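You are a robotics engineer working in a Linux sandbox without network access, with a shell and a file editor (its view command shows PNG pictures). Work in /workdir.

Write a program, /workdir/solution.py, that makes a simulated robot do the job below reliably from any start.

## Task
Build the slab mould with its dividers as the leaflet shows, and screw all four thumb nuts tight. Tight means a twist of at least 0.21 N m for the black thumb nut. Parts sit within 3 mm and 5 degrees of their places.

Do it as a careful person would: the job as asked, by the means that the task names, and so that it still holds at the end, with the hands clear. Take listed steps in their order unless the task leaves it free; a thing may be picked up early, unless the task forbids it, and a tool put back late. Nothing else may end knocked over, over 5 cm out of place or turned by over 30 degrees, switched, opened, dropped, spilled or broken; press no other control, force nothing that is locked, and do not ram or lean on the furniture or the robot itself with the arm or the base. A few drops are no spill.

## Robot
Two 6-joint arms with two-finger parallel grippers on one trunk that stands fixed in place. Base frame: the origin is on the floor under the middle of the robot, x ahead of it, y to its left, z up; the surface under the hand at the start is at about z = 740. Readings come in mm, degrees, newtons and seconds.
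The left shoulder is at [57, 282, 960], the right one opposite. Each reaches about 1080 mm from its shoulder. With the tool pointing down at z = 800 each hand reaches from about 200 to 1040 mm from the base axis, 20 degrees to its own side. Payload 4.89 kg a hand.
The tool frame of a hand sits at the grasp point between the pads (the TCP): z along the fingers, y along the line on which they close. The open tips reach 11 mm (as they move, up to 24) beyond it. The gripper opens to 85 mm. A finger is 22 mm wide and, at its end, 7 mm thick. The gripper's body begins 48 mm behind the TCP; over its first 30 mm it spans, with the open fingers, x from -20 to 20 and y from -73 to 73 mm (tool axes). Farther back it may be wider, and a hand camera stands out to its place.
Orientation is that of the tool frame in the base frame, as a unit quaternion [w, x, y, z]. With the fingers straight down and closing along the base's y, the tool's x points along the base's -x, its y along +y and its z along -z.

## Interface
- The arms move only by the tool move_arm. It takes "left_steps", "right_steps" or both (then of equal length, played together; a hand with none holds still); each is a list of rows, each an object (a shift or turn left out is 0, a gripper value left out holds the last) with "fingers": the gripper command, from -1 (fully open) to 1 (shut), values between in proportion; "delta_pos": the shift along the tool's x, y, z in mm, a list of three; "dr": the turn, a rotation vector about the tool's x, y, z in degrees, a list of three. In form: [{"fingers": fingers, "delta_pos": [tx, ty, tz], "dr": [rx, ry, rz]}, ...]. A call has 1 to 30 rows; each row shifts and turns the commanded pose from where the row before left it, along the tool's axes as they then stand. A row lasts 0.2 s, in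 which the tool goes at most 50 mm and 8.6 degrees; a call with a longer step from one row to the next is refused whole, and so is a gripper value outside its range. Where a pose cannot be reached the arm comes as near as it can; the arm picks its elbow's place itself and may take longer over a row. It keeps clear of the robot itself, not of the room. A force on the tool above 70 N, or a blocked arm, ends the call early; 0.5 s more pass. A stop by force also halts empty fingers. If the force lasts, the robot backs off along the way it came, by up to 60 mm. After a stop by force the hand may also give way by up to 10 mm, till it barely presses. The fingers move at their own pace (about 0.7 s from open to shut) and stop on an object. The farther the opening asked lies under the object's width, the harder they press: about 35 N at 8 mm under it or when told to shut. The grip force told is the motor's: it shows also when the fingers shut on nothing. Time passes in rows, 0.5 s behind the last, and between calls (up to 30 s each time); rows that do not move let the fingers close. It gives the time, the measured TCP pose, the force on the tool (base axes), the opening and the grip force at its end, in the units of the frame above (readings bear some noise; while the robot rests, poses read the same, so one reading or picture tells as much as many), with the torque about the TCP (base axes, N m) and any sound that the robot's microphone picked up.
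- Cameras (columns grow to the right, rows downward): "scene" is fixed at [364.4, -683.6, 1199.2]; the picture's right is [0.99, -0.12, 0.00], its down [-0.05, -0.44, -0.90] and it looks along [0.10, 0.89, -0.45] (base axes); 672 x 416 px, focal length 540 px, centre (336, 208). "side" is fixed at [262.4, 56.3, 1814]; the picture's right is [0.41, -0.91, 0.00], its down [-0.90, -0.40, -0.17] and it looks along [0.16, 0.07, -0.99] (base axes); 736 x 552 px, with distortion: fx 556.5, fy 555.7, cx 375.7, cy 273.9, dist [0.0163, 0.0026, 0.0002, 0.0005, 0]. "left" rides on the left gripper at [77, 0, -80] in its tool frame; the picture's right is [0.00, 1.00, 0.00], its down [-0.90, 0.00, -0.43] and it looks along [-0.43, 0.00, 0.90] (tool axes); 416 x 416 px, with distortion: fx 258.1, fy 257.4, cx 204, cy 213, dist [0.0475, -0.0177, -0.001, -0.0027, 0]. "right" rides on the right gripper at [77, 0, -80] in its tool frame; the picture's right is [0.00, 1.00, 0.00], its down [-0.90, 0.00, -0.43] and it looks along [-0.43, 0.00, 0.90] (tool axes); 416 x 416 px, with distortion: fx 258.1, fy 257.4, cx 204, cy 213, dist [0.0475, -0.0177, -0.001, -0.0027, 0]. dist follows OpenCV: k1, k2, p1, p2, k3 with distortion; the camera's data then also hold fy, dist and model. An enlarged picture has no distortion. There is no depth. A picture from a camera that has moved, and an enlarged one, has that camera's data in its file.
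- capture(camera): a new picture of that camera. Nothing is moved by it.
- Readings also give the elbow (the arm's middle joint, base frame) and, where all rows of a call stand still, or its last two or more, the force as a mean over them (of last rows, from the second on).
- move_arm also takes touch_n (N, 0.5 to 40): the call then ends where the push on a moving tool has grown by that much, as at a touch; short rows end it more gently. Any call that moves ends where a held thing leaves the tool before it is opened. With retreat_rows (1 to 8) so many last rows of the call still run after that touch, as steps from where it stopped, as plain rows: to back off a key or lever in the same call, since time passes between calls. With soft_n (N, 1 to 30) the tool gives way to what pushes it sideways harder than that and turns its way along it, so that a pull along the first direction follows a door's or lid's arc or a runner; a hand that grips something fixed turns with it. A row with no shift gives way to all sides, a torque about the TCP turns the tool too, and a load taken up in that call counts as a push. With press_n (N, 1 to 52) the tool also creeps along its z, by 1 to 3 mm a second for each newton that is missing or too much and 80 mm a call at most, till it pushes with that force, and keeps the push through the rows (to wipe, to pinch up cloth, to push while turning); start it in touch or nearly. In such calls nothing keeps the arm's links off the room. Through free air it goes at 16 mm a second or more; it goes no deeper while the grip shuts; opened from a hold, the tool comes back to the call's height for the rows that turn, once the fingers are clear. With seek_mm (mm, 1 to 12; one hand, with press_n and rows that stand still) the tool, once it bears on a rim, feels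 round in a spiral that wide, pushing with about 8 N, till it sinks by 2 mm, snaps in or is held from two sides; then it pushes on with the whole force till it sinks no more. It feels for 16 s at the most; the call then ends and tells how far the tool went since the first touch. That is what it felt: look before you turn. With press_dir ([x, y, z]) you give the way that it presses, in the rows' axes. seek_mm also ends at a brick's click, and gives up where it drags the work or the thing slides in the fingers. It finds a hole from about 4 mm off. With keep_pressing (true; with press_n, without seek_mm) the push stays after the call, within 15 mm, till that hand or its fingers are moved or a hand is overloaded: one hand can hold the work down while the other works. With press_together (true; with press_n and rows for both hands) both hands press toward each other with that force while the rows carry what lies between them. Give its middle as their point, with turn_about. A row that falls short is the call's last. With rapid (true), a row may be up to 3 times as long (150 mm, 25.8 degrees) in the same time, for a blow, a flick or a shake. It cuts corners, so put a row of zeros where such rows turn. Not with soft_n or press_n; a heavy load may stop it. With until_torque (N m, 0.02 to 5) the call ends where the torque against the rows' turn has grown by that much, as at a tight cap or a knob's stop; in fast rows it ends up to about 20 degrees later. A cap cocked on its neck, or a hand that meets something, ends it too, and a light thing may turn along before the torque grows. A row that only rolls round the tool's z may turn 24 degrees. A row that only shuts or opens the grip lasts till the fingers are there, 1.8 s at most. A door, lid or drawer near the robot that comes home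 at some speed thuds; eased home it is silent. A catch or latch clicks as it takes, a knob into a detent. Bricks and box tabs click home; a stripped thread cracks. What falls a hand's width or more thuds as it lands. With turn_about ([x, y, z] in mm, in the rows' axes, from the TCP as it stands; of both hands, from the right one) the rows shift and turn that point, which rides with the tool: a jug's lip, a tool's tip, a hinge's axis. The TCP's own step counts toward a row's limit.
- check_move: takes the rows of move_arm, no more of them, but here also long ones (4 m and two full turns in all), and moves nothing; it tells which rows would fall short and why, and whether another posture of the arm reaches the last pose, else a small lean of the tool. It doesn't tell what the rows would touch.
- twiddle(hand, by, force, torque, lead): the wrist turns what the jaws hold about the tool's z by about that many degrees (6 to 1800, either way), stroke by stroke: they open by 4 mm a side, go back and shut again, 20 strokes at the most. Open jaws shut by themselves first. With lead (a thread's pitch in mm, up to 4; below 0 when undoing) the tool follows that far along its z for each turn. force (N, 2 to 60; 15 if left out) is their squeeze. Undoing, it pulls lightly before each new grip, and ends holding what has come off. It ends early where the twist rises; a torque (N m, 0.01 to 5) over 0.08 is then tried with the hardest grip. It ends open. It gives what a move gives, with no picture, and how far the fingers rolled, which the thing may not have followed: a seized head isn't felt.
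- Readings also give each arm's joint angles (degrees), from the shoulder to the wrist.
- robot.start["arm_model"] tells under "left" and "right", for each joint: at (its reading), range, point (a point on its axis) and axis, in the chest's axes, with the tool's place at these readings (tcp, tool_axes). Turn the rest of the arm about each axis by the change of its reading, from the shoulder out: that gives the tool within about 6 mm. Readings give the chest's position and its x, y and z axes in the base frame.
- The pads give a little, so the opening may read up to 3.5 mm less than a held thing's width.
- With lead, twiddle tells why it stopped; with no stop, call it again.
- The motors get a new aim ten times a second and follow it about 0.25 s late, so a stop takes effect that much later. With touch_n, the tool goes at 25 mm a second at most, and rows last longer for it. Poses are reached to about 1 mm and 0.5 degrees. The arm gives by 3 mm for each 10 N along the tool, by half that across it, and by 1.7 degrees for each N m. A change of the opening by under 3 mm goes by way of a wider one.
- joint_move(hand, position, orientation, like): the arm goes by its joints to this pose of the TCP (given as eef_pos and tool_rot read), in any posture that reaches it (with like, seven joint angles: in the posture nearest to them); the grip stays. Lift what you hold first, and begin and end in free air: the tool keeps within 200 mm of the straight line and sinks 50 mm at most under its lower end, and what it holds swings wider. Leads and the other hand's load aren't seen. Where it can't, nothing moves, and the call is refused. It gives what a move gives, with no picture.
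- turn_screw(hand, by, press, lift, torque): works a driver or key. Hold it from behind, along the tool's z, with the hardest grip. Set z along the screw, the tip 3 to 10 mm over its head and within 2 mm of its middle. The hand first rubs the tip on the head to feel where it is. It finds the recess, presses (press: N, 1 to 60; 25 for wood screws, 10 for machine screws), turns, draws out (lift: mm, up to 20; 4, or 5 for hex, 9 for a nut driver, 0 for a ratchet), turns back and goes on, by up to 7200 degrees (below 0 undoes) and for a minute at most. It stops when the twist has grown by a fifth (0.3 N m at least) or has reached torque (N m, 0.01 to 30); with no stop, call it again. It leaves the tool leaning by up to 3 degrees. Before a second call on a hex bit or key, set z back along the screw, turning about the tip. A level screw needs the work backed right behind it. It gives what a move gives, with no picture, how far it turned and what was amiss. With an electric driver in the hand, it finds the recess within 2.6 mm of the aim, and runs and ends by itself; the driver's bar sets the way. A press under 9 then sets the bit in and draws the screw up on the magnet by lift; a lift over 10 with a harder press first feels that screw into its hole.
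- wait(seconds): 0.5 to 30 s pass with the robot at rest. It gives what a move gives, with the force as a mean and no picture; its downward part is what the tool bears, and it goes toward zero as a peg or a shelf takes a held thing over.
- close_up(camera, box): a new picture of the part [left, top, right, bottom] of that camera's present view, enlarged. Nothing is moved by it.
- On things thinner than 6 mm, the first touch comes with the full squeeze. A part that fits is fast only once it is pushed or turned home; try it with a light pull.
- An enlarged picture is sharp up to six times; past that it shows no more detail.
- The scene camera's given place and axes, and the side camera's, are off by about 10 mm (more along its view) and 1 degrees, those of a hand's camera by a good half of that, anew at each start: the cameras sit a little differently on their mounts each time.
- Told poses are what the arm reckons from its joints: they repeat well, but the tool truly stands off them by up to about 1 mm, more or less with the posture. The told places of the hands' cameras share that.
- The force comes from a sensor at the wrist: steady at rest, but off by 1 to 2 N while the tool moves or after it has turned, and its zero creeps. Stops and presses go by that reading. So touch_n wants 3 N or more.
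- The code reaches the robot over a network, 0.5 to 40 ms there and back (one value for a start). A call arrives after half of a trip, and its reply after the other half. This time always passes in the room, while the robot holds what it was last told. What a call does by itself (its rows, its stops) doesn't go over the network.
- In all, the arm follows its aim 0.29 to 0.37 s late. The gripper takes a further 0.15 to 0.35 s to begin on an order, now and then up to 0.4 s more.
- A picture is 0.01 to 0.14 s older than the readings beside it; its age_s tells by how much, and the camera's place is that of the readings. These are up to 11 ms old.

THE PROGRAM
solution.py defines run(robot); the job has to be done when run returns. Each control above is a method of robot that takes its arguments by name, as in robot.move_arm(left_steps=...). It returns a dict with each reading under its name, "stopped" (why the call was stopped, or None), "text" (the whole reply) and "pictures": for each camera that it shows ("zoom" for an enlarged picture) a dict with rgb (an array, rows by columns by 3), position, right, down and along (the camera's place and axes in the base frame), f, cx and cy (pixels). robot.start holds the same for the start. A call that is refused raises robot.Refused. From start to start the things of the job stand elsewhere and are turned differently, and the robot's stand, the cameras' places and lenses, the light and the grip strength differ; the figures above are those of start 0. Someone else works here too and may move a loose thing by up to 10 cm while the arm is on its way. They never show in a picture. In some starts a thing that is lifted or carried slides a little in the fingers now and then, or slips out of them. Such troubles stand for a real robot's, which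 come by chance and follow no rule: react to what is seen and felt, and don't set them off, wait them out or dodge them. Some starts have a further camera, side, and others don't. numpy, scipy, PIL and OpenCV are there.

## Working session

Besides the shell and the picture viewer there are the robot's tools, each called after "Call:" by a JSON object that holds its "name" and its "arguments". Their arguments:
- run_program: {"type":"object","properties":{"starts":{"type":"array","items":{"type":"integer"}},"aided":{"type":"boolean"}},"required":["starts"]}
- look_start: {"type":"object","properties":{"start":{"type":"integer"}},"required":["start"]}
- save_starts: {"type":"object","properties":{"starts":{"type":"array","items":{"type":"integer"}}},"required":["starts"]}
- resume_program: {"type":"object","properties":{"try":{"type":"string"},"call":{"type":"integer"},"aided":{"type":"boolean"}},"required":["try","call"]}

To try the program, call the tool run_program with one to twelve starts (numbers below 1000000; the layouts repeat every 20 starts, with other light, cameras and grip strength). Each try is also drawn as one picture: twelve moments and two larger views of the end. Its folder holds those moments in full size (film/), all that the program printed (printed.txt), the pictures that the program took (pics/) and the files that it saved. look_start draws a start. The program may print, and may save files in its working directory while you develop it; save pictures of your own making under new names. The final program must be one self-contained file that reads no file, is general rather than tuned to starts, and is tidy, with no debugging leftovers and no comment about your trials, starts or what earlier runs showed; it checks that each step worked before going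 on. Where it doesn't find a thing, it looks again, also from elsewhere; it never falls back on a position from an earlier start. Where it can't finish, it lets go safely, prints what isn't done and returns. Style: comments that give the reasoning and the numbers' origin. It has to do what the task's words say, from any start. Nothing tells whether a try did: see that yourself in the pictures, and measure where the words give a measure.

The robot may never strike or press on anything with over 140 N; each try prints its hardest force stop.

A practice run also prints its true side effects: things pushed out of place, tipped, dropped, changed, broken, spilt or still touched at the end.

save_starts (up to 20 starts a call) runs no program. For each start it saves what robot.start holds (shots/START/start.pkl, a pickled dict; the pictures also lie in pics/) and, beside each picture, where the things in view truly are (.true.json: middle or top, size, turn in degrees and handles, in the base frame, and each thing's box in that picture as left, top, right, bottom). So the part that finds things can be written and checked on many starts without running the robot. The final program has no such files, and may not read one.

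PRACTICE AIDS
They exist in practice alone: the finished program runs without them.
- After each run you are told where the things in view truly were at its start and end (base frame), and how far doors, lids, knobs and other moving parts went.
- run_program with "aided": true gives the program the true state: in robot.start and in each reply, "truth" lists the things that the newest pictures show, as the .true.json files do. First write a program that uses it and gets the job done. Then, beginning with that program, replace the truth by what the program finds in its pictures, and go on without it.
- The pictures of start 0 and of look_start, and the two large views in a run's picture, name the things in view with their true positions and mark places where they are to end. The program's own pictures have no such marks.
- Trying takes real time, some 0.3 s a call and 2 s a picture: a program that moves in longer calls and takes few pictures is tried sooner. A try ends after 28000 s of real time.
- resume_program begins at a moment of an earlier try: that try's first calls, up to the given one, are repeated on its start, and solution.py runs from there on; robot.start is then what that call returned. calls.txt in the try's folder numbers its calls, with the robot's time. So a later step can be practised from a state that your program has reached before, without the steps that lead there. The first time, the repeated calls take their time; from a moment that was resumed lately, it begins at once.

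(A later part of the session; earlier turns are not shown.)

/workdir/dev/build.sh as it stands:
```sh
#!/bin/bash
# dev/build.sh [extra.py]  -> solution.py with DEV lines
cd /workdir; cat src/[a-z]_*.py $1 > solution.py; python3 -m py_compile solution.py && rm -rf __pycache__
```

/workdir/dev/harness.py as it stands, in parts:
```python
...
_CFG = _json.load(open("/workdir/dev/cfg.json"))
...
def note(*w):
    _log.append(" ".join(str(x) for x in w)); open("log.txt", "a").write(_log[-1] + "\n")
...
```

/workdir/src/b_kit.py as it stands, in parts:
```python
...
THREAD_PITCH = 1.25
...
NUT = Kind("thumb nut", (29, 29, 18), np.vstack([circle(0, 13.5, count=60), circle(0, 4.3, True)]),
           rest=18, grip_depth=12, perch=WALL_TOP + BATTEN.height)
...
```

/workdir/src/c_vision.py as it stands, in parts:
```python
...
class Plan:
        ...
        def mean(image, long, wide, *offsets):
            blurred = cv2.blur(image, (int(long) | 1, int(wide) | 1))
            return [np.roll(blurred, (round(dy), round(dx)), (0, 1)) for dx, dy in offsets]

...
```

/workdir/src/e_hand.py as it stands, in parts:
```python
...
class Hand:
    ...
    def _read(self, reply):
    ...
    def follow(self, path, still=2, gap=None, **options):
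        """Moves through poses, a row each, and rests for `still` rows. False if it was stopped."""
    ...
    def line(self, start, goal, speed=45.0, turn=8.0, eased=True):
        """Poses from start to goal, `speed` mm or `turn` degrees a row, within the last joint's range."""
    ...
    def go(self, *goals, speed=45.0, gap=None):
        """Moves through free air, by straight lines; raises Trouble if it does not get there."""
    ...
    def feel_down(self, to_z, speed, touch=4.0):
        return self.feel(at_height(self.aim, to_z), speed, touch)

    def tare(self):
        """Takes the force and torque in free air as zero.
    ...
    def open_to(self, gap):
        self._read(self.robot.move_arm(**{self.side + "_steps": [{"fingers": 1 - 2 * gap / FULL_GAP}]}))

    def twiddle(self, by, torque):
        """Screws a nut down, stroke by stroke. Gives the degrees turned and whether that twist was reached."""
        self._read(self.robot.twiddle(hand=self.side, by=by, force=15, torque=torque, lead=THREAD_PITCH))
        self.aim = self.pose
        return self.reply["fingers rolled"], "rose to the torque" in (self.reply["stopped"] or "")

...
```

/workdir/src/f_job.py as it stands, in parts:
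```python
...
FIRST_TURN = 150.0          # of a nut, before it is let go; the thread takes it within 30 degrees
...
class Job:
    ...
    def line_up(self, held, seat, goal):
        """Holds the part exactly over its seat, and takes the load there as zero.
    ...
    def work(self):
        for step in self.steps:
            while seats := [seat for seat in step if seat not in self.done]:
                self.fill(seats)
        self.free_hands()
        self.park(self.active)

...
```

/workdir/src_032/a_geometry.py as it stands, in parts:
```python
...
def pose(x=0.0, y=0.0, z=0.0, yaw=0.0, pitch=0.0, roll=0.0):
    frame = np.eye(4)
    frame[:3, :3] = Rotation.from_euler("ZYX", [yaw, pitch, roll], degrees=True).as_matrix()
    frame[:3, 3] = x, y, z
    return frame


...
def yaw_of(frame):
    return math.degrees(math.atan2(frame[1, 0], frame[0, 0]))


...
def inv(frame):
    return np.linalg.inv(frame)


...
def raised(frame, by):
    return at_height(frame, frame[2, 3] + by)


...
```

Call:
{"name": "run_program", "arguments": {"starts": [0,2,3,65], "aided": true}}

```text
start 0: the program ran to its end; ended at 1056 s after 515 calls; force stops 0; side effects: none; picture: runs/034_start0/film.png
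truly, at the start (base frame, mm): mould base middle [525.0, 164.0, 782.0], turned -91.0 degrees; long mould wall middle [553.0, 572.0, 762.0], turned 15.0 degrees; short mould wall middle [438.0, 408.0, 762.0], turned -94.0 degrees; long divider middle [478.0, -209.0, 783.0], turned 0.0 degrees; dark batten middle [355.0, 190.0, 747.0], turned 1.0 degrees; long mould wall middle [437.0, 464.0, 762.0], turned 0.0 degrees; short mould wall middle [477.0, 352.0, 762.0], turned 96.0 degrees; long divider middle [478.0, -245.0, 783.0], turned 0.0 degrees; dark batten middle [295.0, 257.0, 747.0], turned 179.0 degrees; short divider middle [478.0, -65.0, 783.0], turned 0.0 degrees; short divider middle [478.0, -101.0, 783.0], turned 0.0 degrees; short divider middle [478.0, -137.0, 783.0], turned 0.0 degrees; short divider middle [478.0, -173.0, 783.0], turned 0.0 degrees; black thumb nut middle [640.0, -114.0, 749.0], turned -38.0 degrees; black thumb nut middle [306.0, 79.0, 749.0], turned -176.0 degrees; black thumb nut middle [337.0, -116.0, 749.0], turned -6.0 degrees
truly, at the end (base frame, mm): mould base middle [524.0, 164.0, 782.0], turned -91.0 degrees; long mould wall middle [614.0, 164.0, 779.0], turned 89.0 degrees; short mould wall middle [438.0, 408.0, 762.0], turned -94.0 degrees; long divider middle [478.0, -209.0, 783.0], turned 0.0 degrees; dark batten middle [526.0, 296.0, 809.0], turned 89.0 degrees; long mould wall middle [435.0, 166.0, 779.0], turned -91.0 degrees; short mould wall middle [477.0, 352.0, 762.0], turned 96.0 degrees; long divider middle [478.0, -245.0, 783.0], turned 0.0 degrees; dark batten middle [522.0, 32.0, 809.0], turned 89.0 degrees; short divider middle [478.0, -65.0, 783.0], turned 0.0 degrees; short divider middle [478.0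, -101.0, 783.0], turned 0.0 degrees; short divider middle [478.0, -137.0, 783.0], turned 0.0 degrees; short divider middle [478.0, -173.0, 783.0], turned 0.0 degrees; black thumb nut middle [640.0, -114.0, 749.0], turned -38.0 degrees; black thumb nut middle [615.0, 295.0, 825.0], turned -150.0 degrees; black thumb nut middle [337.0, -116.0, 749.0], turned -6.0 degrees

start 2: the program ran to its end; ended at 1057 s after 520 calls; force stops 0; side effects: none; picture: runs/034_start2/film.png
truly, at the start (base frame, mm): mould base middle [633.0, 91.0, 782.0], turned -99.0 degrees; long mould wall middle [697.0, 396.0, 762.0], turned 179.0 degrees; short mould wall middle [612.0, 304.0, 762.0], turned -86.0 degrees; long divider middle [648.0, -265.0, 783.0], turned -7.0 degrees; dark batten middle [469.0, 195.0, 747.0], turned -4.0 degrees; long mould wall middle [712.0, 520.0, 762.0], turned -9.0 degrees; short mould wall middle [465.0, 449.0, 762.0], turned 160.0 degrees; long divider middle [644.0, -301.0, 783.0], turned -7.0 degrees; dark batten middle [411.0, 236.0, 747.0], turned 179.0 degrees; short divider middle [665.0, -122.0, 783.0], turned -7.0 degrees; short divider middle [661.0, -158.0, 783.0], turned -7.0 degrees; short divider middle [657.0, -194.0, 783.0], turned -7.0 degrees; short divider middle [653.0, -229.0, 783.0], turned -7.0 degrees; black thumb nut middle [450.0, -150.0, 749.0], turned 72.0 degrees; black thumb nut middle [426.0, -88.0, 749.0], turned -149.0 degrees; black thumb nut middle [428.0, -7.0, 749.0], turned 115.0 degrees
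truly, at the end (base frame, mm): mould base middle [633.0, 91.0, 782.0], turned -99.0 degrees; long mould wall middle [545.0, 105.0, 779.0], turned -99.0 degrees; short mould wall middle [612.0, 304.0, 762.0], turned -86.0 degrees; long divider middle [648.0, -265.0, 783.0], turned -7.0 degrees; dark batten middle [653.0, 222.0, 809.0], turned -99.0 degrees; long mould wall middle [721.0, 78.0, 779.0], turned 81.0 degrees; short mould wall middle [465.0, 449.0, 762.0], turned 160.0 degrees; long divider middle [644.0, -301.0, 783.0], turned -7.0 degrees; dark batten middle [612.0, -40.0, 809.0], turned 81.0 degrees; short divider middle [665.0, -122.0, 783.0], turned -7.0 degrees; short divider middle [661.0, -158.0, 783.0], turned -7.0 degrees; short divider middle [657.0, -194.0, 783.0], turned -7.0 degrees; short divider middle [653.0, -229.0, 783.0], turned -7.0 degrees; black thumb nut middle [450.0, -150.0, 749.0], turned 72.0 degrees; black thumb nut middle [565.0, 235.0, 825.0], turned -59.0 degrees; black thumb nut middle [741.0, 208.0, 825.0], turned -157.0 degrees

start 3: the program ran to its end; ended at 1085 s after 532 calls; force stops 0; side effects: none; picture: runs/034_start3/film.png
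truly, at the start (base frame, mm): mould base middle [533.0, 97.0, 782.0], turned -80.0 degrees; long mould wall middle [534.0, 489.0, 762.0], turned 14.0 degrees; short mould wall middle [543.0, 348.0, 762.0], turned 79.0 degrees; long divider middle [532.0, -270.0, 783.0], turned -3.0 degrees; dark batten middle [374.0, 157.0, 747.0], turned 0.0 degrees; long mould wall middle [487.0, 411.0, 762.0], turned -3.0 degrees; short mould wall middle [488.0, 290.0, 762.0], turned -90.0 degrees; long divider middle [530.0, -306.0, 783.0], turned -3.0 degrees; dark batten middle [306.0, 173.0, 747.0], turned 8.0 degrees; short divider middle [540.0, -127.0, 783.0], turned -3.0 degrees; short divider middle [538.0, -163.0, 783.0], turned -3.0 degrees; short divider middle [536.0, -199.0, 783.0], turned -3.0 degrees; short divider middle [534.0, -235.0, 783.0], turned -3.0 degrees; black thumb nut middle [329.0, -87.0, 749.0], turned -138.0 degrees; black thumb nut middle [337.0, -342.0, 749.0], turned 107.0 degrees; black thumb nut middle [384.0, -173.0, 749.0], turned 52.0 degrees
truly, at the end (base frame, mm): mould base middle [532.0, 98.0, 782.0], turned -79.0 degrees; long mould wall middle [620.0, 113.0, 779.0], turned 101.0 degrees; short mould wall middle [543.0, 348.0, 762.0], turned 79.0 degrees; long divider middle [532.0, -270.0, 783.0], turned -3.0 degrees; dark batten middle [508.0, 227.0, 809.0], turned -80.0 degrees; long mould wall middle [445.0, 82.0, 779.0], turned -79.0 degrees; short mould wall middle [488.0, 290.0, 762.0], turned -90.0 degrees; long divider middle [530.0, -306.0, 783.0], turned -3.0 degrees; dark batten middle [556.0, -32.0, 809.0], turned 100.0 degrees; short divider middle [540.0, -127.0, 783.0], turned -3.0 degrees; short divider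 middle [538.0, -163.0, 783.0], turned -3.0 degrees; short divider middle [536.0, -199.0, 783.0], turned -3.0 degrees; short divider middle [534.0, -235.0, 783.0], turned -3.0 degrees; black thumb nut middle [421.0, 211.0, 825.0], turned -44.0 degrees; black thumb nut middle [337.0, -342.0, 749.0], turned 107.0 degrees; black thumb nut middle [384.0, -173.0, 749.0], turned 52.0 degrees

start 65: the program ran to its end; ended at 1081 s after 507 calls; force stops 0; side effects: none; picture: runs/034_start65/film.png
truly, at the start (base frame, mm): mould base middle [597.0, 137.0, 782.0], turned -96.0 degrees; long mould wall middle [568.0, 576.0, 762.0], turned -24.0 degrees; short mould wall middle [545.0, 393.0, 762.0], turned -95.0 degrees; long divider middle [526.0, -226.0, 783.0], turned 4.0 degrees; dark batten middle [438.0, 161.0, 747.0], turned 0.0 degrees; long mould wall middle [517.0, 450.0, 762.0], turned 4.0 degrees; short mould wall middle [580.0, 329.0, 762.0], turned -83.0 degrees; long divider middle [529.0, -262.0, 783.0], turned 4.0 degrees; dark batten middle [373.0, 155.0, 747.0], turned -175.0 degrees; short divider middle [516.0, -82.0, 783.0], turned 4.0 degrees; short divider middle [518.0, -118.0, 783.0], turned 4.0 degrees; short divider middle [521.0, -154.0, 783.0], turned 4.0 degrees; short divider middle [524.0, -190.0, 783.0], turned 4.0 degrees; black thumb nut middle [422.0, -7.0, 749.0], turned -180.0 degrees; black thumb nut middle [706.0, -61.0, 749.0], turned 163.0 degrees; black thumb nut middle [366.0, -193.0, 749.0], turned -54.0 degrees
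truly, at the end (base frame, mm): mould base middle [597.0, 137.0, 782.0], turned -96.0 degrees; long mould wall middle [685.0, 129.0, 779.0], turned 84.0 degrees; short mould wall middle [545.0, 393.0, 762.0], turned -95.0 degrees; long divider middle [526.0, -226.0, 783.0], turned 4.0 degrees; dark batten middle [610.0, 268.0, 809.0], turned -96.0 degrees; long mould wall middle [508.0, 146.0, 779.0], turned -96.0 degrees; short mould wall middle [580.0, 329.0, 762.0], turned -83.0 degrees; long divider middle [529.0, -262.0, 783.0], turned 4.0 degrees; dark batten middle [583.0, 7.0, 809.0], turned -96.0 degrees; short divider middle [516.0, -82.0, 783.0], turned 4.0 degrees; short divider middle [518.0, -118.0, 783.0], turned 4.0 degrees; short divider middle [521.0, -154.0, 783.0], turned 4.0 degrees; short divider middle [524.0, -190.0, 783.0], turned 4.0 degrees; black thumb nut middle [699.0, 259.0, 825.0], turned -95.0 degrees; black thumb nut middle [706.0, -61.0, 749.0], turned 163.0 degrees; black thumb nut middle [366.0, -193.0, 749.0], turned -54.0 degrees
```

```bash
cd /workdir; for s in 0 2 3 65; do echo "--- $s"; grep "@@\|twiddled\|nut down\|!! f\|Error" runs/034_start$s/log.txt | cut -c1-330 | sed 's/ \+/ /g' | head -50; done
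```

```text
--- 0
 nut down [0.31 0.17 7.30 | -0.04 0.07 0.01]
 twiddled 1140.0 False [0.37 0.47 4.70 | 119.95 0.32 -0.17] gap 44.1
 twiddled 905.0 True [0.44 0.58 0.20 | -150.34 0.24 0.15] gap 43.7
@@ tare aim -0.0 [0.51 0.99 0.60 | -0.29 -0.02 -0.07] [0. 0. 0.] [0. 0. 0.] 43.7 0.0 
@@ air aim -40.0 [0.41 0.98 0.70 | -40.32 0.01 -0.34] [-0.3 2.2 -2.3] [-0.28 -0.02 -0.06] 43.7 0.0 
@@ air aim -80.0 [0.41 1.08 0.70 | -79.96 0.04 -0.22] [-0.7 4.4 -4.4] [-0.54 -0.04 -0.12] 43.7 0.0 
@@ air aim -120.0 [0.51 1.09 0.70 | -120.15 -0.12 0.16] [-1.2 6.8 -6. ] [-0.83 -0.07 -0.2 ] 43.7 0.1 
@@ air aim -170.0 [0.41 0.98 0.80 | -170.15 -0.24 0.28] [-2.2 10.1 -8.2] [-1.26 -0.16 -0.29] 43.7 0.1 
@@ tare aim -0.0 [0.41 1.08 0.60 | -0.13 0.24 0.16] [0. 0. 0.] [0. 0. 0.] 43.7 0.0 
@@ truth [{'name': 'black thumb nut', 'centre': [616.0, 295.0, 825.0], 'size': [29.0, 29.0, 18.0], 'yaw': -141.0, 'tilt': 0, 'foot_top_z': [816.0, 834.0]}]
@@ grip aim -0.0 [0.52 0.89 0.70 | -0.13 0.24 0.16] [ 1.8 0.3 -0.3] [-0.04 0.15 0.03] 28.3 35.3 
@@ turn aim -0.6 [0.52 0.89 0.70 | -0.29 0.15 0.08] [ 1.5 -0.5 0. ] [0.07 0.01 0.15] 28.3 34.7 
@@ turn aim -1.1 [0.62 0.90 0.70 | -1.02 0.15 0.08] [-0.1 0.1 0.1] [-0.02 0.16 0.17] 28.3 34.8 
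@@ turn aim -1.7 [0.62 0.90 0.70 | -1.34 0.15 0.08] [-0.9 0.1 0.3] [-0.02 -0.18 0.21] 28.3 34.6 
@@ turn aim -2.2 [0.62 0.90 0.70 | -1.99 0.15 0.08] [-0.7 0. 0.7] [ 0.01 -0.09 0.2 ] 28.3 34.8 
@@ turn aim -2.8 [0.62 0.90 0.70 | -2.32 0.15 0.08] [-0.3 0.5 1.6] [-0.09 0.24 0.21] 28.3 34.7 
@@ turn aim -3.3 [0.62 0.90 0.70 | -2.89 0.15 0.08] [1.8 0.3 0.2] [0.04 0.02 0.23] 28.3 35.1 
@@ turn aim -3.9 [0.62 0.90 0.70 | -3.53 0.15 0.07] [2.2 0.2 0.2] [0.05 0.09 0.22] 28.3 34.7 
@@ turn aim -4.4 [0.63 0.80 0.70 | -4.10 0.08 0.16] [-2.4 -0.1 2.3] [-0.1 -0.11 0.27] 28.3 34.5 
@@ turn aim -5.4 [0.72 0.90 0.60 | -5.00 0.07 -0.00] [-0.1 0. 0.1] [0.11 0.07 0.26] 28.3 35.1 
@@ turn aim -6.4 [0.72 0.90 0.60 | -6.06 0.07 -0.01] [-3.3 0.3 2.6] [-0.14 -0.21 0.31] 28.3 34.6 
@@ turn aim -7.4 [0.82 0.91 0.60 | -7.11 0.07 -0.01] [-1.5 0. 0.6] [-0.14 -0.23 0.32] 28.8 34.9 
@@ turn aim -8.4 [0.82 0.91 0.60 | -8.01 -0.01 0.08] [-1.4 0. 0.1] [-0.09 -0.28 0.29] 28.8 35.1 
@@ turn aim -9.4 [0.82 0.91 0.60 | -8.99 0.06 -0.02] [0.3 0.3 0. ] [-0.03 0.02 0.34] 28.8 34.8 
@@ turn aim -10.4 [0.83 0.81 0.60 | -10.05 -0.10 0.00] [-2.7 0.3 2.4] [-0.12 -0.11 0.38] 28.8 34.7 
@@ turn aim -11.4 [0.83 0.81 0.60 | -10.94 -0.10 0.00] [-2. 0.3 1.7] [-0.1 0.04 0.37] 28.8 34.9 
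@@ turn aim -12.4 [0.83 0.81 0.60 | -11.93 -0.10 0.00] [-2.2 0.1 1.3] [-0.12 -0.29 0.33] 28.8 35.1 
@@ turn aim -13.4 [0.93 0.82 0.60 | -12.84 -0.10 -0.00] [0.9 0.5 0.3] [0. 0.04 0.34] 28.8 34.9 
@@ turn aim -14.4 [0.93 0.82 0.60 | -13.74 -0.10 -0.00] [-2.6 0.7 2.6] [-0.2 -0.14 0.35] 28.8 34.9 
@@ turn aim -15.4 [1.03 0.83 0.50 | -14.88 -0.10 -0.00] [-0.5 0.4 0.1] [-0.05 -0.12 0.26] 28.8 35.1 
@@ turn aim -16.4 [1.03 0.83 0.50 | -15.87 -0.16 0.09] [-0.6 0.4 -0.4] [-0.03 -0.21 0.27] 29.2 34.6 
@@ turn aim -17.4 [1.04 0.73 0.70 | -16.85 -0.16 0.09] [ 1.1 1. -0.2] [-0.03 0.14 0.24] 29.2 35.0 
@@ turn aim -18.4 [0.83 0.81 0.70 | -17.77 -0.26 0.03] [ 0.8 3.6 -0.5] [-0.03 -0.08 0.24] 29.2 34.5 
@@ turn aim -19.4 [0.83 0.81 0.70 | -18.92 0.15 0.02] [-1.6 0.1 0.4] [-0.14 -0.16 0.27] 29.2 35.1 
@@ turn aim -20.4 [0.83 0.81 0.70 | -20.00 0.15 0.02] [ 0.9 0.7 -0.7] [-0.06 -0.17 0.18] 29.2 35.0 
@@ truth [-150.0]
@@ open aim -20.4 [0.83 0.81 0.70 | -20.67 0.06 -0.04] [-0.4 0.7 -0.5] [-0.09 -0.04 -0.03] 37.2 0.0 
 nut down [-0.16 0.89 7.20 | -0.01 0.29 0.06]
 twiddled 1130.0 False [-0.26 0.88 4.90 | 130.16 -0.58 0.07] gap 43.7
--- 2
 nut down [-0.00 -0.28 7.10 | 0.15 -0.09 0.23]
 twiddled 1140.0 False [-0.47 -0.43 3.60 | 119.58 0.35 -0.61] gap 43.9
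 twiddled 855.0 True [-0.37 -0.22 0.80 | -75.82 0.07 -0.11] gap 43.9
@@ tare aim -0.0 [-0.28 -0.01 -0.20 | 0.15 0.05 -0.26] [0. 0. 0.] [0. 0. 0.] 43.7 0.1 
@@ air aim -40.0 [-0.19 0.10 -0.00 | -39.63 0.12 -0.11] [-0.9 -2.2 -0.9] [ 0.31 -0.14 -0.01] 43.9 0.1 
@@ air aim -80.0 [-0.30 0.19 0.20 | -79.73 0.07 0.11] [-1.9 -5.1 -2.6] [ 0.69 -0.31 -0.02] 43.9 0.0 
@@ air aim -120.0 [-0.28 -0.01 -0.00 | -119.82 -0.08 -0.11] [-2.7 -7.1 -3.2] [ 0.97 -0.43 -0.01] 43.9 0.0 
@@ air aim -170.0 [-0.38 -0.02 -0.00 | -169.87 0.10 -0.03] [ -2.6 -10.4 -4.8] [ 1.4 -0.45 0. ] 43.9 0.2 
@@ tare aim -0.0 [-0.28 -0.11 0.20 | 0.15 -0.10 -0.09] [0. 0. 0.] [0. 0. 0.] 43.9 0.2 
@@ truth [{'name': 'black thumb nut', 'centre': [742.0, 207.0, 825.0], 'size': [29.0, 29.0, 18.0], 'yaw': -155.0, 'tilt': 0, 'foot_top_z': [816.0, 834.0]}]
@@ grip aim -0.0 [-0.26 -0.31 0.20 | 0.15 -0.10 -0.09] [-0.4 0.1 1.9] [-0.01 0.13 -0.01] 29.2 21.6 
@@ turn aim -0.6 [-0.26 -0.31 0.20 | -0.09 -0.10 -0.09] [-0.7 -0.4 1.4] [ 0.03 -0.06 0.14] 29.2 21.5 
@@ turn aim -1.1 [-0.26 -0.31 0.20 | -0.33 -0.10 -0.09] [-0.4 -0.7 1.2] [0.08 0.18 0.14] 29.2 22.0 
@@ turn aim -1.7 [-0.26 -0.31 0.20 | -1.14 -0.11 -0.09] [ 1.5 -0.3 0.1] [0.04 0.01 0.2 ] 29.2 21.9 
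@@ turn aim -2.2 [-0.26 -0.31 0.10 | -1.55 -0.18 0.00] [ 1.3 -0.1 0.1] [-0.01 0.19 0.15] 29.2 21.8 
@@ turn aim -2.8 [-0.26 -0.31 0.10 | -2.20 -0.18 0.00] [ 0.2 -0.3 1.3] [0.06 0.27 0.12] 29.2 22.0 
@@ turn aim -3.3 [-0.26 -0.31 0.10 | -2.52 -0.18 0.01] [ 0.5 -0.5 0.2] [ 0.06 -0.15 0.1 ] 29.2 21.8 
@@ turn aim -3.9 [-0.16 -0.30 0.10 | -3.42 -0.18 0.01] [1.5 0.1 0.2] [-0.01 -0.05 0.16] 29.2 21.9 
@@ turn aim -4.4 [-0.16 -0.30 -0.00 | -3.74 -0.18 0.01] [-1.4 0.5 2. ] [-0.08 0.04 0.16] 29.2 21.6 
@@ turn aim -5.4 [-0.16 -0.30 -0.00 | -4.80 -0.18 0.02] [-1.8 0.3 2. ] [-0.05 -0.12 0.17] 29.2 21.6 
@@ turn aim -6.4 [-0.15 -0.40 -0.00 | -5.94 -0.09 0.09] [ 0.4 -0.8 -0.3] [ 0.06 -0.23 0.15] 29.2 22.5 
@@ turn aim -7.4 [-0.05 -0.39 -0.00 | -6.75 -0.18 0.03] [ 1. 0.2 -0.1] [-0.07 0.18 0.08] 29.2 21.4 
@@ turn aim -8.4 [-0.05 -0.39 -0.00 | -7.89 -0.18 0.03] [ 1.4 -0.7 -0.5] [ 0.09 -0.08 0.13] 29.2 21.9 
@@ turn aim -9.4 [-0.05 -0.39 -0.00 | -8.88 -0.16 0.20] [ 0.3 -0.9 -0.6] [ 0.11 -0.24 0.07] 29.2 21.4 
@@ turn aim -10.4 [-0.05 -0.39 -0.00 | -9.77 -0.18 0.04] [ 0.4 -0.5 -0.3] [0.07 0.1 0.07] 28.8 21.5 
@@ turn aim -11.4 [-0.05 -0.39 -0.00 | -11.08 -0.18 0.04] [-0.9 -0.4 1.2] [0.05 0.12 0.06] 28.8 21.7 
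@@ turn aim -12.4 [-0.05 -0.39 -0.00 | -12.06 -0.18 0.05] [-0.1 -0.3 0.7] [0.06 0.19 0. ] 28.8 22.4 
@@ turn aim -13.4 [-0.05 -0.39 -0.00 | -13.05 -0.17 0.05] [ 1.5 -0.9 0. ] [ 0.12 -0.15 0.11] 28.8 21.9 
@@ turn aim -14.4 [0.05 -0.38 -0.10 | -13.87 -0.08 0.12] [ 1. -0.6 0. ] [0.11 0.23 0.11] 28.3 21.5 
@@ turn aim -15.4 [0.06 -0.48 -0.10 | -14.61 -0.17 0.06] [-0.8 -0.4 1.4] [0.04 0.17 0.18] 28.3 22.1 
@@ turn aim -16.4 [0.06 -0.48 -0.10 | -15.85 -0.17 0.07] [ 1.3 -1. -0.5] [0.13 0.12 0.24] 28.3 21.5 
@@ turn aim -17.4 [-0.05 -0.39 -0.10 | -16.42 -0.17 0.07] [ 0.1 2.1 -0.3] [ 0.07 -0.26 0.19] 28.3 21.2 
@@ turn aim -18.4 [-0.25 -0.41 -0.10 | -17.66 -0.17 0.07] [-1.2 -1.1 -0.2] [ 0.04 -0.24 0.24] 28.3 21.3 
@@ turn aim -19.4 [-0.15 -0.40 -0.10 | -18.74 -0.17 0.08] [ 1.6 -0.9 -0.7] [0.23 0.07 0.27] 28.3 22.3 
@@ turn aim -20.4 [-0.14 -0.50 -0.10 | -19.41 -0.23 0.18] [-0.7 -1. -1. ] [ 0.06 -0.17 0.32] 28.8 22.3 
@@ truth [-158.0]
@@ open aim -20.4 [-0.05 -0.39 -0.10 | -20.07 -0.24 -0.23] [-0.5 -1.2 -1. ] [ 0.14 -0.1 0.02] 36.8 0.0 
 nut down [0.05 0.46 7.20 | -0.33 -0.08 -0.08]
 twiddled 1140.0 False [-0.96 0.57 3.50 | 120.05 0.01 -0.58] gap 44.4
--- 3
 nut down [0.11 -0.01 7.30 | 0.03 -0.01 0.09]
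 twiddled 1140.0 False [0.21 0.91 3.40 | 119.58 -0.30 1.10] gap 44.5
 twiddled 856.0 True [0.43 0.63 1.90 | -39.26 -0.27 0.04] gap 44.2
@@ tare aim 0.0 [0.15 0.40 0.40 | -0.06 -0.17 0.26] [0. 0. 0.] [0. 0. 0.] 44.2 0.0 
@@ air aim -40.0 [0.07 0.19 0.40 | -40.02 0.13 -0.04] [ 1.2 1.2 -0.2] [-0.17 0.15 0. ] 44.2 0.0 
@@ air aim -80.0 [0.08 0.09 0.50 | -79.95 -0.08 -0.11] [3.7 0.5 0.6] [-0.09 0.48 -0.01] 44.2 0.0 
@@ air aim -120.0 [0.08 0.09 0.50 | -120.07 -0.19 -0.05] [5.8 0.2 0.6] [-0.06 0.76 -0.02] 44.2 0.1 
@@ air aim -170.0 [0.15 0.40 0.50 | -170.08 -0.39 -0.04] [6.9 1.2 0.6] [-0.2 0.9 -0.04] 44.2 0.0 
@@ tare aim -0.0 [0.08 0.09 0.80 | -0.06 0.15 0.08] [0. 0. 0.] [0. 0. 0.] 44.2 0.1 
@@ truth []
@@ grip aim -0.0 [0.12 0.70 0.80 | -0.13 0.16 0.24] [-3.7 0.2 0.6] [ 0.04 -0.09 -0.05] 28.8 20.1 
@@ turn aim -0.6 [0.12 0.70 0.80 | -0.54 0.07 0.17] [-0.7 0.1 -0.7] [-0.02 -0.07 0.05] 28.8 19.3 
@@ turn aim -1.1 [0.12 0.70 0.80 | -1.03 0.16 0.24] [0.4 0.2 0.6] [-0.04 0.06 0. ] 28.8 19.6 
@@ turn aim -1.7 [0.12 0.70 0.80 | -1.51 0.16 0.24] [0.6 0.4 0.7] [-0.06 0.04 0.03] 28.8 20.0 
@@ turn aim -2.2 [0.12 0.70 0.80 | -1.92 0.16 0.24] [-0.4 1. 1.7] [-0.12 0.05 0.01] 28.8 19.9 
@@ turn aim -2.8 [0.12 0.70 0.80 | -2.41 0.08 0.16] [1. 1.6 1.5] [-0.25 0.22 0.01] 28.8 20.0 
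@@ turn aim -3.3 [0.22 0.71 0.80 | -2.98 0.16 0.23] [2.4 1.1 0.6] [-0.16 0.23 0.14] 28.8 19.7 
@@ turn aim -3.9 [0.22 0.71 0.80 | -3.55 0.08 0.16] [1.4 0.4 1. ] [-0.09 0.19 0.16] 28.5 19.9 
@@ turn aim -4.4 [0.22 0.71 0.80 | -3.95 0.00 0.24] [-0.2 0. 1.8] [-0.03 0.04 0.14] 28.5 19.2 
@@ turn aim -5.4 [0.22 0.71 0.80 | -5.25 -0.01 0.08] [-0.8 0.5 2.1] [-0.1 0.09 0.16] 28.5 19.9 
@@ turn aim -6.4 [0.22 0.71 0.80 | -5.99 0.01 0.24] [-0.8 0.6 2.2] [-0.01 -0.03 0.15] 28.5 19.9 
@@ turn aim -7.4 [0.32 0.72 0.80 | -7.13 -0.01 0.08] [0.3 0.8 1.2] [-0.18 0.02 0.19] 28.5 20.1 
@@ turn aim -8.4 [0.32 0.72 0.80 | -7.78 -0.01 0.08] [0.2 0.5 1.8] [-0.03 0.08 0.19] 28.5 19.3 
@@ turn aim -9.4 [0.42 0.73 0.80 | -8.92 -0.01 0.07] [1.1 0.7 2. ] [-0.1 0.29 0.26] 28.5 19.5 
@@ turn aim -10.4 [0.42 0.73 0.80 | -10.07 -0.10 0.00] [3.6 0.7 0.8] [-0.07 0.36 0.25] 28.8 19.3 
@@ turn aim -11.4 [0.42 0.73 0.80 | -10.96 -0.10 0.00] [-0.2 0.7 1.7] [-0.09 0.1 0.26] 28.8 19.8 
@@ turn aim -12.4 [0.52 0.74 0.70 | -12.04 -0.10 0.00] [1.7 1. 0.5] [-0.08 0.29 0.21] 28.8 20.2 
@@ turn aim -13.4 [0.52 0.74 0.70 | -13.03 -0.10 -0.00] [0. 0.8 3.1] [-0.12 0.18 0.27] 28.8 19.4 
@@ turn aim -14.4 [0.53 0.64 0.70 | -14.08 -0.10 -0.00] [2.9 0.2 0.9] [0.02 0.34 0.2 ] 28.8 20.1 
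@@ turn aim -15.4 [0.63 0.65 0.70 | -14.81 -0.10 -0.00] [0.5 0.1 0.7] [-0.02 0.06 0.2 ] 28.8 20.2 
@@ turn aim -16.4 [0.63 0.65 0.70 | -16.14 -0.10 -0.00] [2.1 0.3 0.9] [-0.06 0.2 0.17] 29.1 19.9 
@@ turn aim -17.4 [0.63 0.65 0.70 | -16.72 -0.10 -0.00] [2.3 0.3 1.6] [-0.02 0.13 0.17] 29.1 20.3 
@@ turn aim -18.4 [0.73 0.66 0.80 | -17.96 -0.10 -0.01] [0.9 0.8 1.4] [-0.11 0.18 0.19] 29.1 19.6 
@@ turn aim -19.4 [0.73 0.66 0.80 | -18.78 -0.16 0.09] [1.5 1. 0. ] [-0.18 0.04 0.16] 29.1 20.1 
@@ turn aim -20.4 [0.74 0.56 0.70 | -20.12 -0.16 0.09] [-0.2 1.1 1.8] [-0.15 0.1 0.18] 29.1 19.6 
@@ truth []
@@ open aim -20.4 [-0.30 0.86 0.60 | -20.28 -0.16 0.09] [0.8 0.9 0.8] [-0.13 0.1 -0.01] 37.1 0.0 
 nut down [-0.33 -0.05 7.30 | 0.08 0.05 -0.01]
 twiddled 1150.0 False [-0.24 0.06 3.80 | 109.12 0.35 0.16] gap 43.5
--- 65
 nut down [0.23 -0.30 7.30 | 0.10 0.09 -0.01]
 twiddled 1140.0 False [-0.56 -0.27 3.60 | 120.18 -0.13 -0.14] gap 44.3
 twiddled 855.0 True [-0.19 0.16 1.10 | -93.49 -0.26 -0.33] gap 43.7
@@ tare aim 0.0 [-0.39 0.25 0.20 | -0.06 0.25 -0.18] [0. 0. 0.] [0. 0. 0.] 43.7 0.0 
@@ air aim -40.0 [-0.38 0.15 0.20 | -39.83 0.23 0.07] [-1. -0.2 0. ] [-0.05 -0.11 -0.02] 43.7 0.0 
@@ air aim -80.0 [0.13 -0.01 0.00 | -79.96 0.08 0.00] [-1.7 -0.9 -0.7] [-0.03 -0.22 0. ] 43.7 0.1 
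@@ air aim -120.0 [0.03 -0.02 0.00 | -119.77 0.26 -0.09] [-2.5 -0.9 -1. ] [-0.1 -0.36 -0.02] 43.7 0.1 
@@ air aim -170.0 [-0.06 -0.13 -0.00 | -169.92 0.08 -0.29] [-3.5 -1.2 -2.3] [-0.13 -0.53 -0.03] 43.7 0.0 
@@ tare aim 0.0 [-0.28 0.15 0.10 | 0.10 0.09 -0.01] [0. 0. 0.] [0. 0. 0.] 43.7 0.1 
@@ truth [{'name': 'black thumb nut', 'centre': [700.0, 259.0, 825.0], 'size': [29.0, 29.0, 18.0], 'yaw': -83.0, 'tilt': 0, 'foot_top_z': [816.0, 834.0]}]
@@ grip aim 0.0 [-0.18 0.16 0.20 | -0.06 0.01 -0.09] [ 0.7 0.2 -0.8] [-0.07 -0.21 -0.05] 28.8 32.0 
@@ turn aim -0.5 [-0.18 0.16 0.20 | -0.31 0.09 -0.01] [-0.5 -0.3 -0.5] [-0.01 -0.2 0.12] 28.8 31.7 
@@ turn aim -1.1 [-0.18 0.16 0.20 | -0.63 0.09 -0.01] [ 0.4 -0.1 -0.8] [0.03 0.17 0.11] 28.8 32.2 
@@ turn aim -1.6 [-0.28 0.15 0.20 | -1.03 0.09 -0.01] [ 0.7 -0.3 -0.6] [0. 0.03 0.15] 28.8 31.7 
@@ turn aim -2.2 [-0.18 0.16 0.20 | -1.76 0.09 -0.01] [-0.3 -0.2 -0.2] [-0.01 -0.24 0.12] 28.5 32.2 
@@ turn aim -2.7 [-0.28 0.15 0.20 | -2.09 0.09 -0.01] [-1.4 0.1 0.8] [0.05 0.08 0.12] 28.5 31.0 
@@ turn aim -3.3 [-0.18 0.16 0.20 | -2.98 0.09 -0.01] [ 1.5 0.2 -0.3] [-0.07 -0.12 0.15] 28.5 31.5 
@@ turn aim -3.8 [-0.18 0.16 0.20 | -3.23 0.11 0.15] [-0.6 -0.1 -0.2] [0.09 0.16 0.07] 28.5 31.8 
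@@ turn aim -4.4 [-0.18 0.16 0.20 | -3.87 0.02 0.08] [-2.1 0.3 1.6] [0.02 0.06 0.22] 28.5 31.5 
@@ turn aim -5.4 [-0.18 0.16 0.10 | -4.77 0.09 -0.01] [1.1 0.1 0. ] [-0.01 0.11 0.15] 28.5 31.7 
@@ turn aim -6.4 [-0.18 0.16 0.10 | -5.66 0.11 0.15] [ 0.4 0.7 -0.4] [-0.01 0.14 0.24] 28.5 31.7 
@@ turn aim -7.4 [-0.18 0.16 0.10 | -6.88 -0.05 0.17] [-3.2 0.5 2.3] [-0.05 -0.08 0.3 ] 28.5 31.4 
@@ turn aim -8.4 [-0.19 0.26 0.10 | -7.62 -0.05 0.17] [ 1. -0.2 0. ] [-0.04 -0.25 0.22] 28.5 31.7 
@@ turn aim -9.4 [-0.18 0.16 0.10 | -8.76 -0.05 0.18] [-2.1 -0.1 1.6] [-0.01 -0.03 0.24] 28.5 32.1 
@@ turn aim -10.4 [-0.19 0.26 -0.00 | -9.82 -0.04 0.18] [ 1.9 -0.1 -0.7] [-0.01 -0.13 0.29] 28.5 31.9 
@@ turn aim -11.4 [-0.19 0.26 -0.00 | -10.48 -0.04 0.18] [ 2.4 -0.3 -0.2] [0.04 0.02 0.19] 28.5 31.4 
@@ turn aim -12.4 [-0.19 0.26 -0.00 | -11.63 0.05 0.25] [-2.6 0.2 1.8] [-0.13 -0.12 0.34] 28.5 31.9 
@@ turn aim -13.4 [-0.10 0.37 -0.10 | -12.61 0.10 0.00] [-1.7 0.3 1.2] [-0.19 -0.27 0.24] 28.8 32.0 
@@ turn aim -14.4 [-0.01 0.48 -0.10 | -13.83 0.12 0.16] [ 0.2 0.5 -0.8] [0.04 0.29 0.22] 28.8 31.9 
@@ turn aim -15.4 [-0.01 0.48 0.00 | -14.75 0.13 0.16] [ 1. -0.8 -0.3] [-0.01 -0.15 0.31] 28.8 32.0 
@@ turn aim -16.4 [0.09 0.49 0.00 | -15.73 0.13 0.16] [-2.7 -0.3 0.5] [-0.04 -0.03 0.37] 28.8 31.5 
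@@ turn aim -17.4 [0.09 0.49 0.00 | -16.62 0.03 0.10] [-2.3 0.1 -0.6] [-0.19 -0.07 0.43] 28.8 31.7 
@@ turn aim -18.4 [0.09 0.49 0.00 | -17.54 0.13 0.16] [-1.9 -0.4 -0.2] [-0.15 -0.16 0.38] 28.8 31.8 
@@ turn aim -19.4 [0.09 0.49 0.00 | -18.53 0.13 0.17] [-2.5 -0.4 -0.6] [-0.13 -0.12 0.4 ] 28.8 31.5 
@@ turn aim -20.4 [0.09 0.49 0.00 | -19.45 0.13 0.17] [-2.6 -0.4 -0.3] [-0.07 -0.13 0.39] 28.8 31.9 
@@ truth [-95.0]
@@ open aim -20.4 [0.01 0.28 0.50 | -20.28 -0.02 0.20] [ 0. -0.4 -0.7] [ 0.04 -0.02 -0.02] 36.9 0.1 
 nut down [-0.05 -0.48 7.30 | -0.06 0.09 -0.01]
 twiddled 1140.0 False [-0.16 -0.29 3.70 | 120.07 -0.22 -0.27] gap 44.0
```

```bash
cd /workdir
cat > dev/x_tight.py <<'EOF'
job.steps=[job.steps[0],job.steps[4][1:],*job.steps[5:7]]
_CFG["cap"]=1500
listed=[np.array(t["centre"]) for t in robot.start["truth"] if "nut" in t["name"]]
_g=Job.guesses_for
def g(self,kind):
    r=_g(self,kind)
    if kind is NUT:
        ok=[p for p in r if any(np.linalg.norm(p[:2,3]-c[:2])<25 for c in listed)]
        if ok: r[:]=ok
    return r
Job.guesses_for=g
count=[0]
def fit(self,held,seat,target):
    hand,thread=held.hand,seat.ledges[0]-1; count[0]+=1
    goal=self.mould@target@inv(held.in_hand)
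    self.line_up(held,seat,goal); hand.feel_down(goal[2,3]+2,1.0)
    start=raised(hand.aim,-0.5)
    hand.follow([start]+hand.line(start,start@pose(z=-THREAD_PITCH*FIRST_TURN/360,yaw=-FIRST_TURN)))
    hand.open_to(NUT.opening); hand.held=None
    def true():
        r=robot.close_up(camera=hand.side,box=[108,200,308,400])
        return [t["yaw"] for t in r["truth"] if "nut" in t["name"] and np.linalg.norm(np.array(t["centre"])-hand.pose[:3,3])<40]
    def tw(by,torque,z=0,force=15):
        hand.go(raised(goal,z)); t0=hand.reply["time"]
        hand._read(robot.twiddle(hand=hand.side,by=by,force=force,torque=torque,lead=THREAD_PITCH)); hand.aim=hand.pose
        r=hand.reply
        note("@@ tw",by,torque,force,"rolled",r["fingers rolled"],"strokes",r["strokes"],"nut",true(),"dt %.0f"%(r["time"]-t0),r["stopped"],[l for l in r["text"].split("\n") if "sound" in l or "crack" in l or "heard" in l])
        return r["fingers rolled"]
    tot=tw(1800,0.3,6.5)
    tot+=tw(1880-tot,0.3,2.5)
    if count[0]==1:
        hand.go(goal); hand.tare(); hand.open_to(0); note("@@ grip",hand.reply[hand.side+"_grip_force"])
        for k in range(45):
            hand.follow([hand.aim@pose(yaw=-4)],still=2); T=[(hand.torque-hand.zero[1])[2]]
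            for _ in range(2): hand.follow([],still=1); T.append((hand.torque-hand.zero[1])[2])
            note("@@ step %.0f"%yaw_of(inv(goal)@hand.pose),"nut",true(),"T %.2f"%np.mean(T),np.round(T,2),hand.gap)
            if k%10==9:
                hand.open_to(NUT.opening); hand.follow([],still=3); note("@@ open T %.2f"%(hand.torque-hand.zero[1])[2],true()); hand.tare(); hand.open_to(0)
        hand.open_to(NUT.opening)
        for T in (0.3,0.4,0.5,0.7): tw(180,T)
    else:
        for T in (0.06,0.1,0.15,0.21,0.3,0.3,0.4,0.5,0.7,1.0,1.5): tw(340 if T<0.1 else 170,T)
    hand.go(raised(hand.aim,22))
Job.fit_nut=fit
job.work()
EOF
dev/build.sh dev/harness.py
```

```text
(no output)
```

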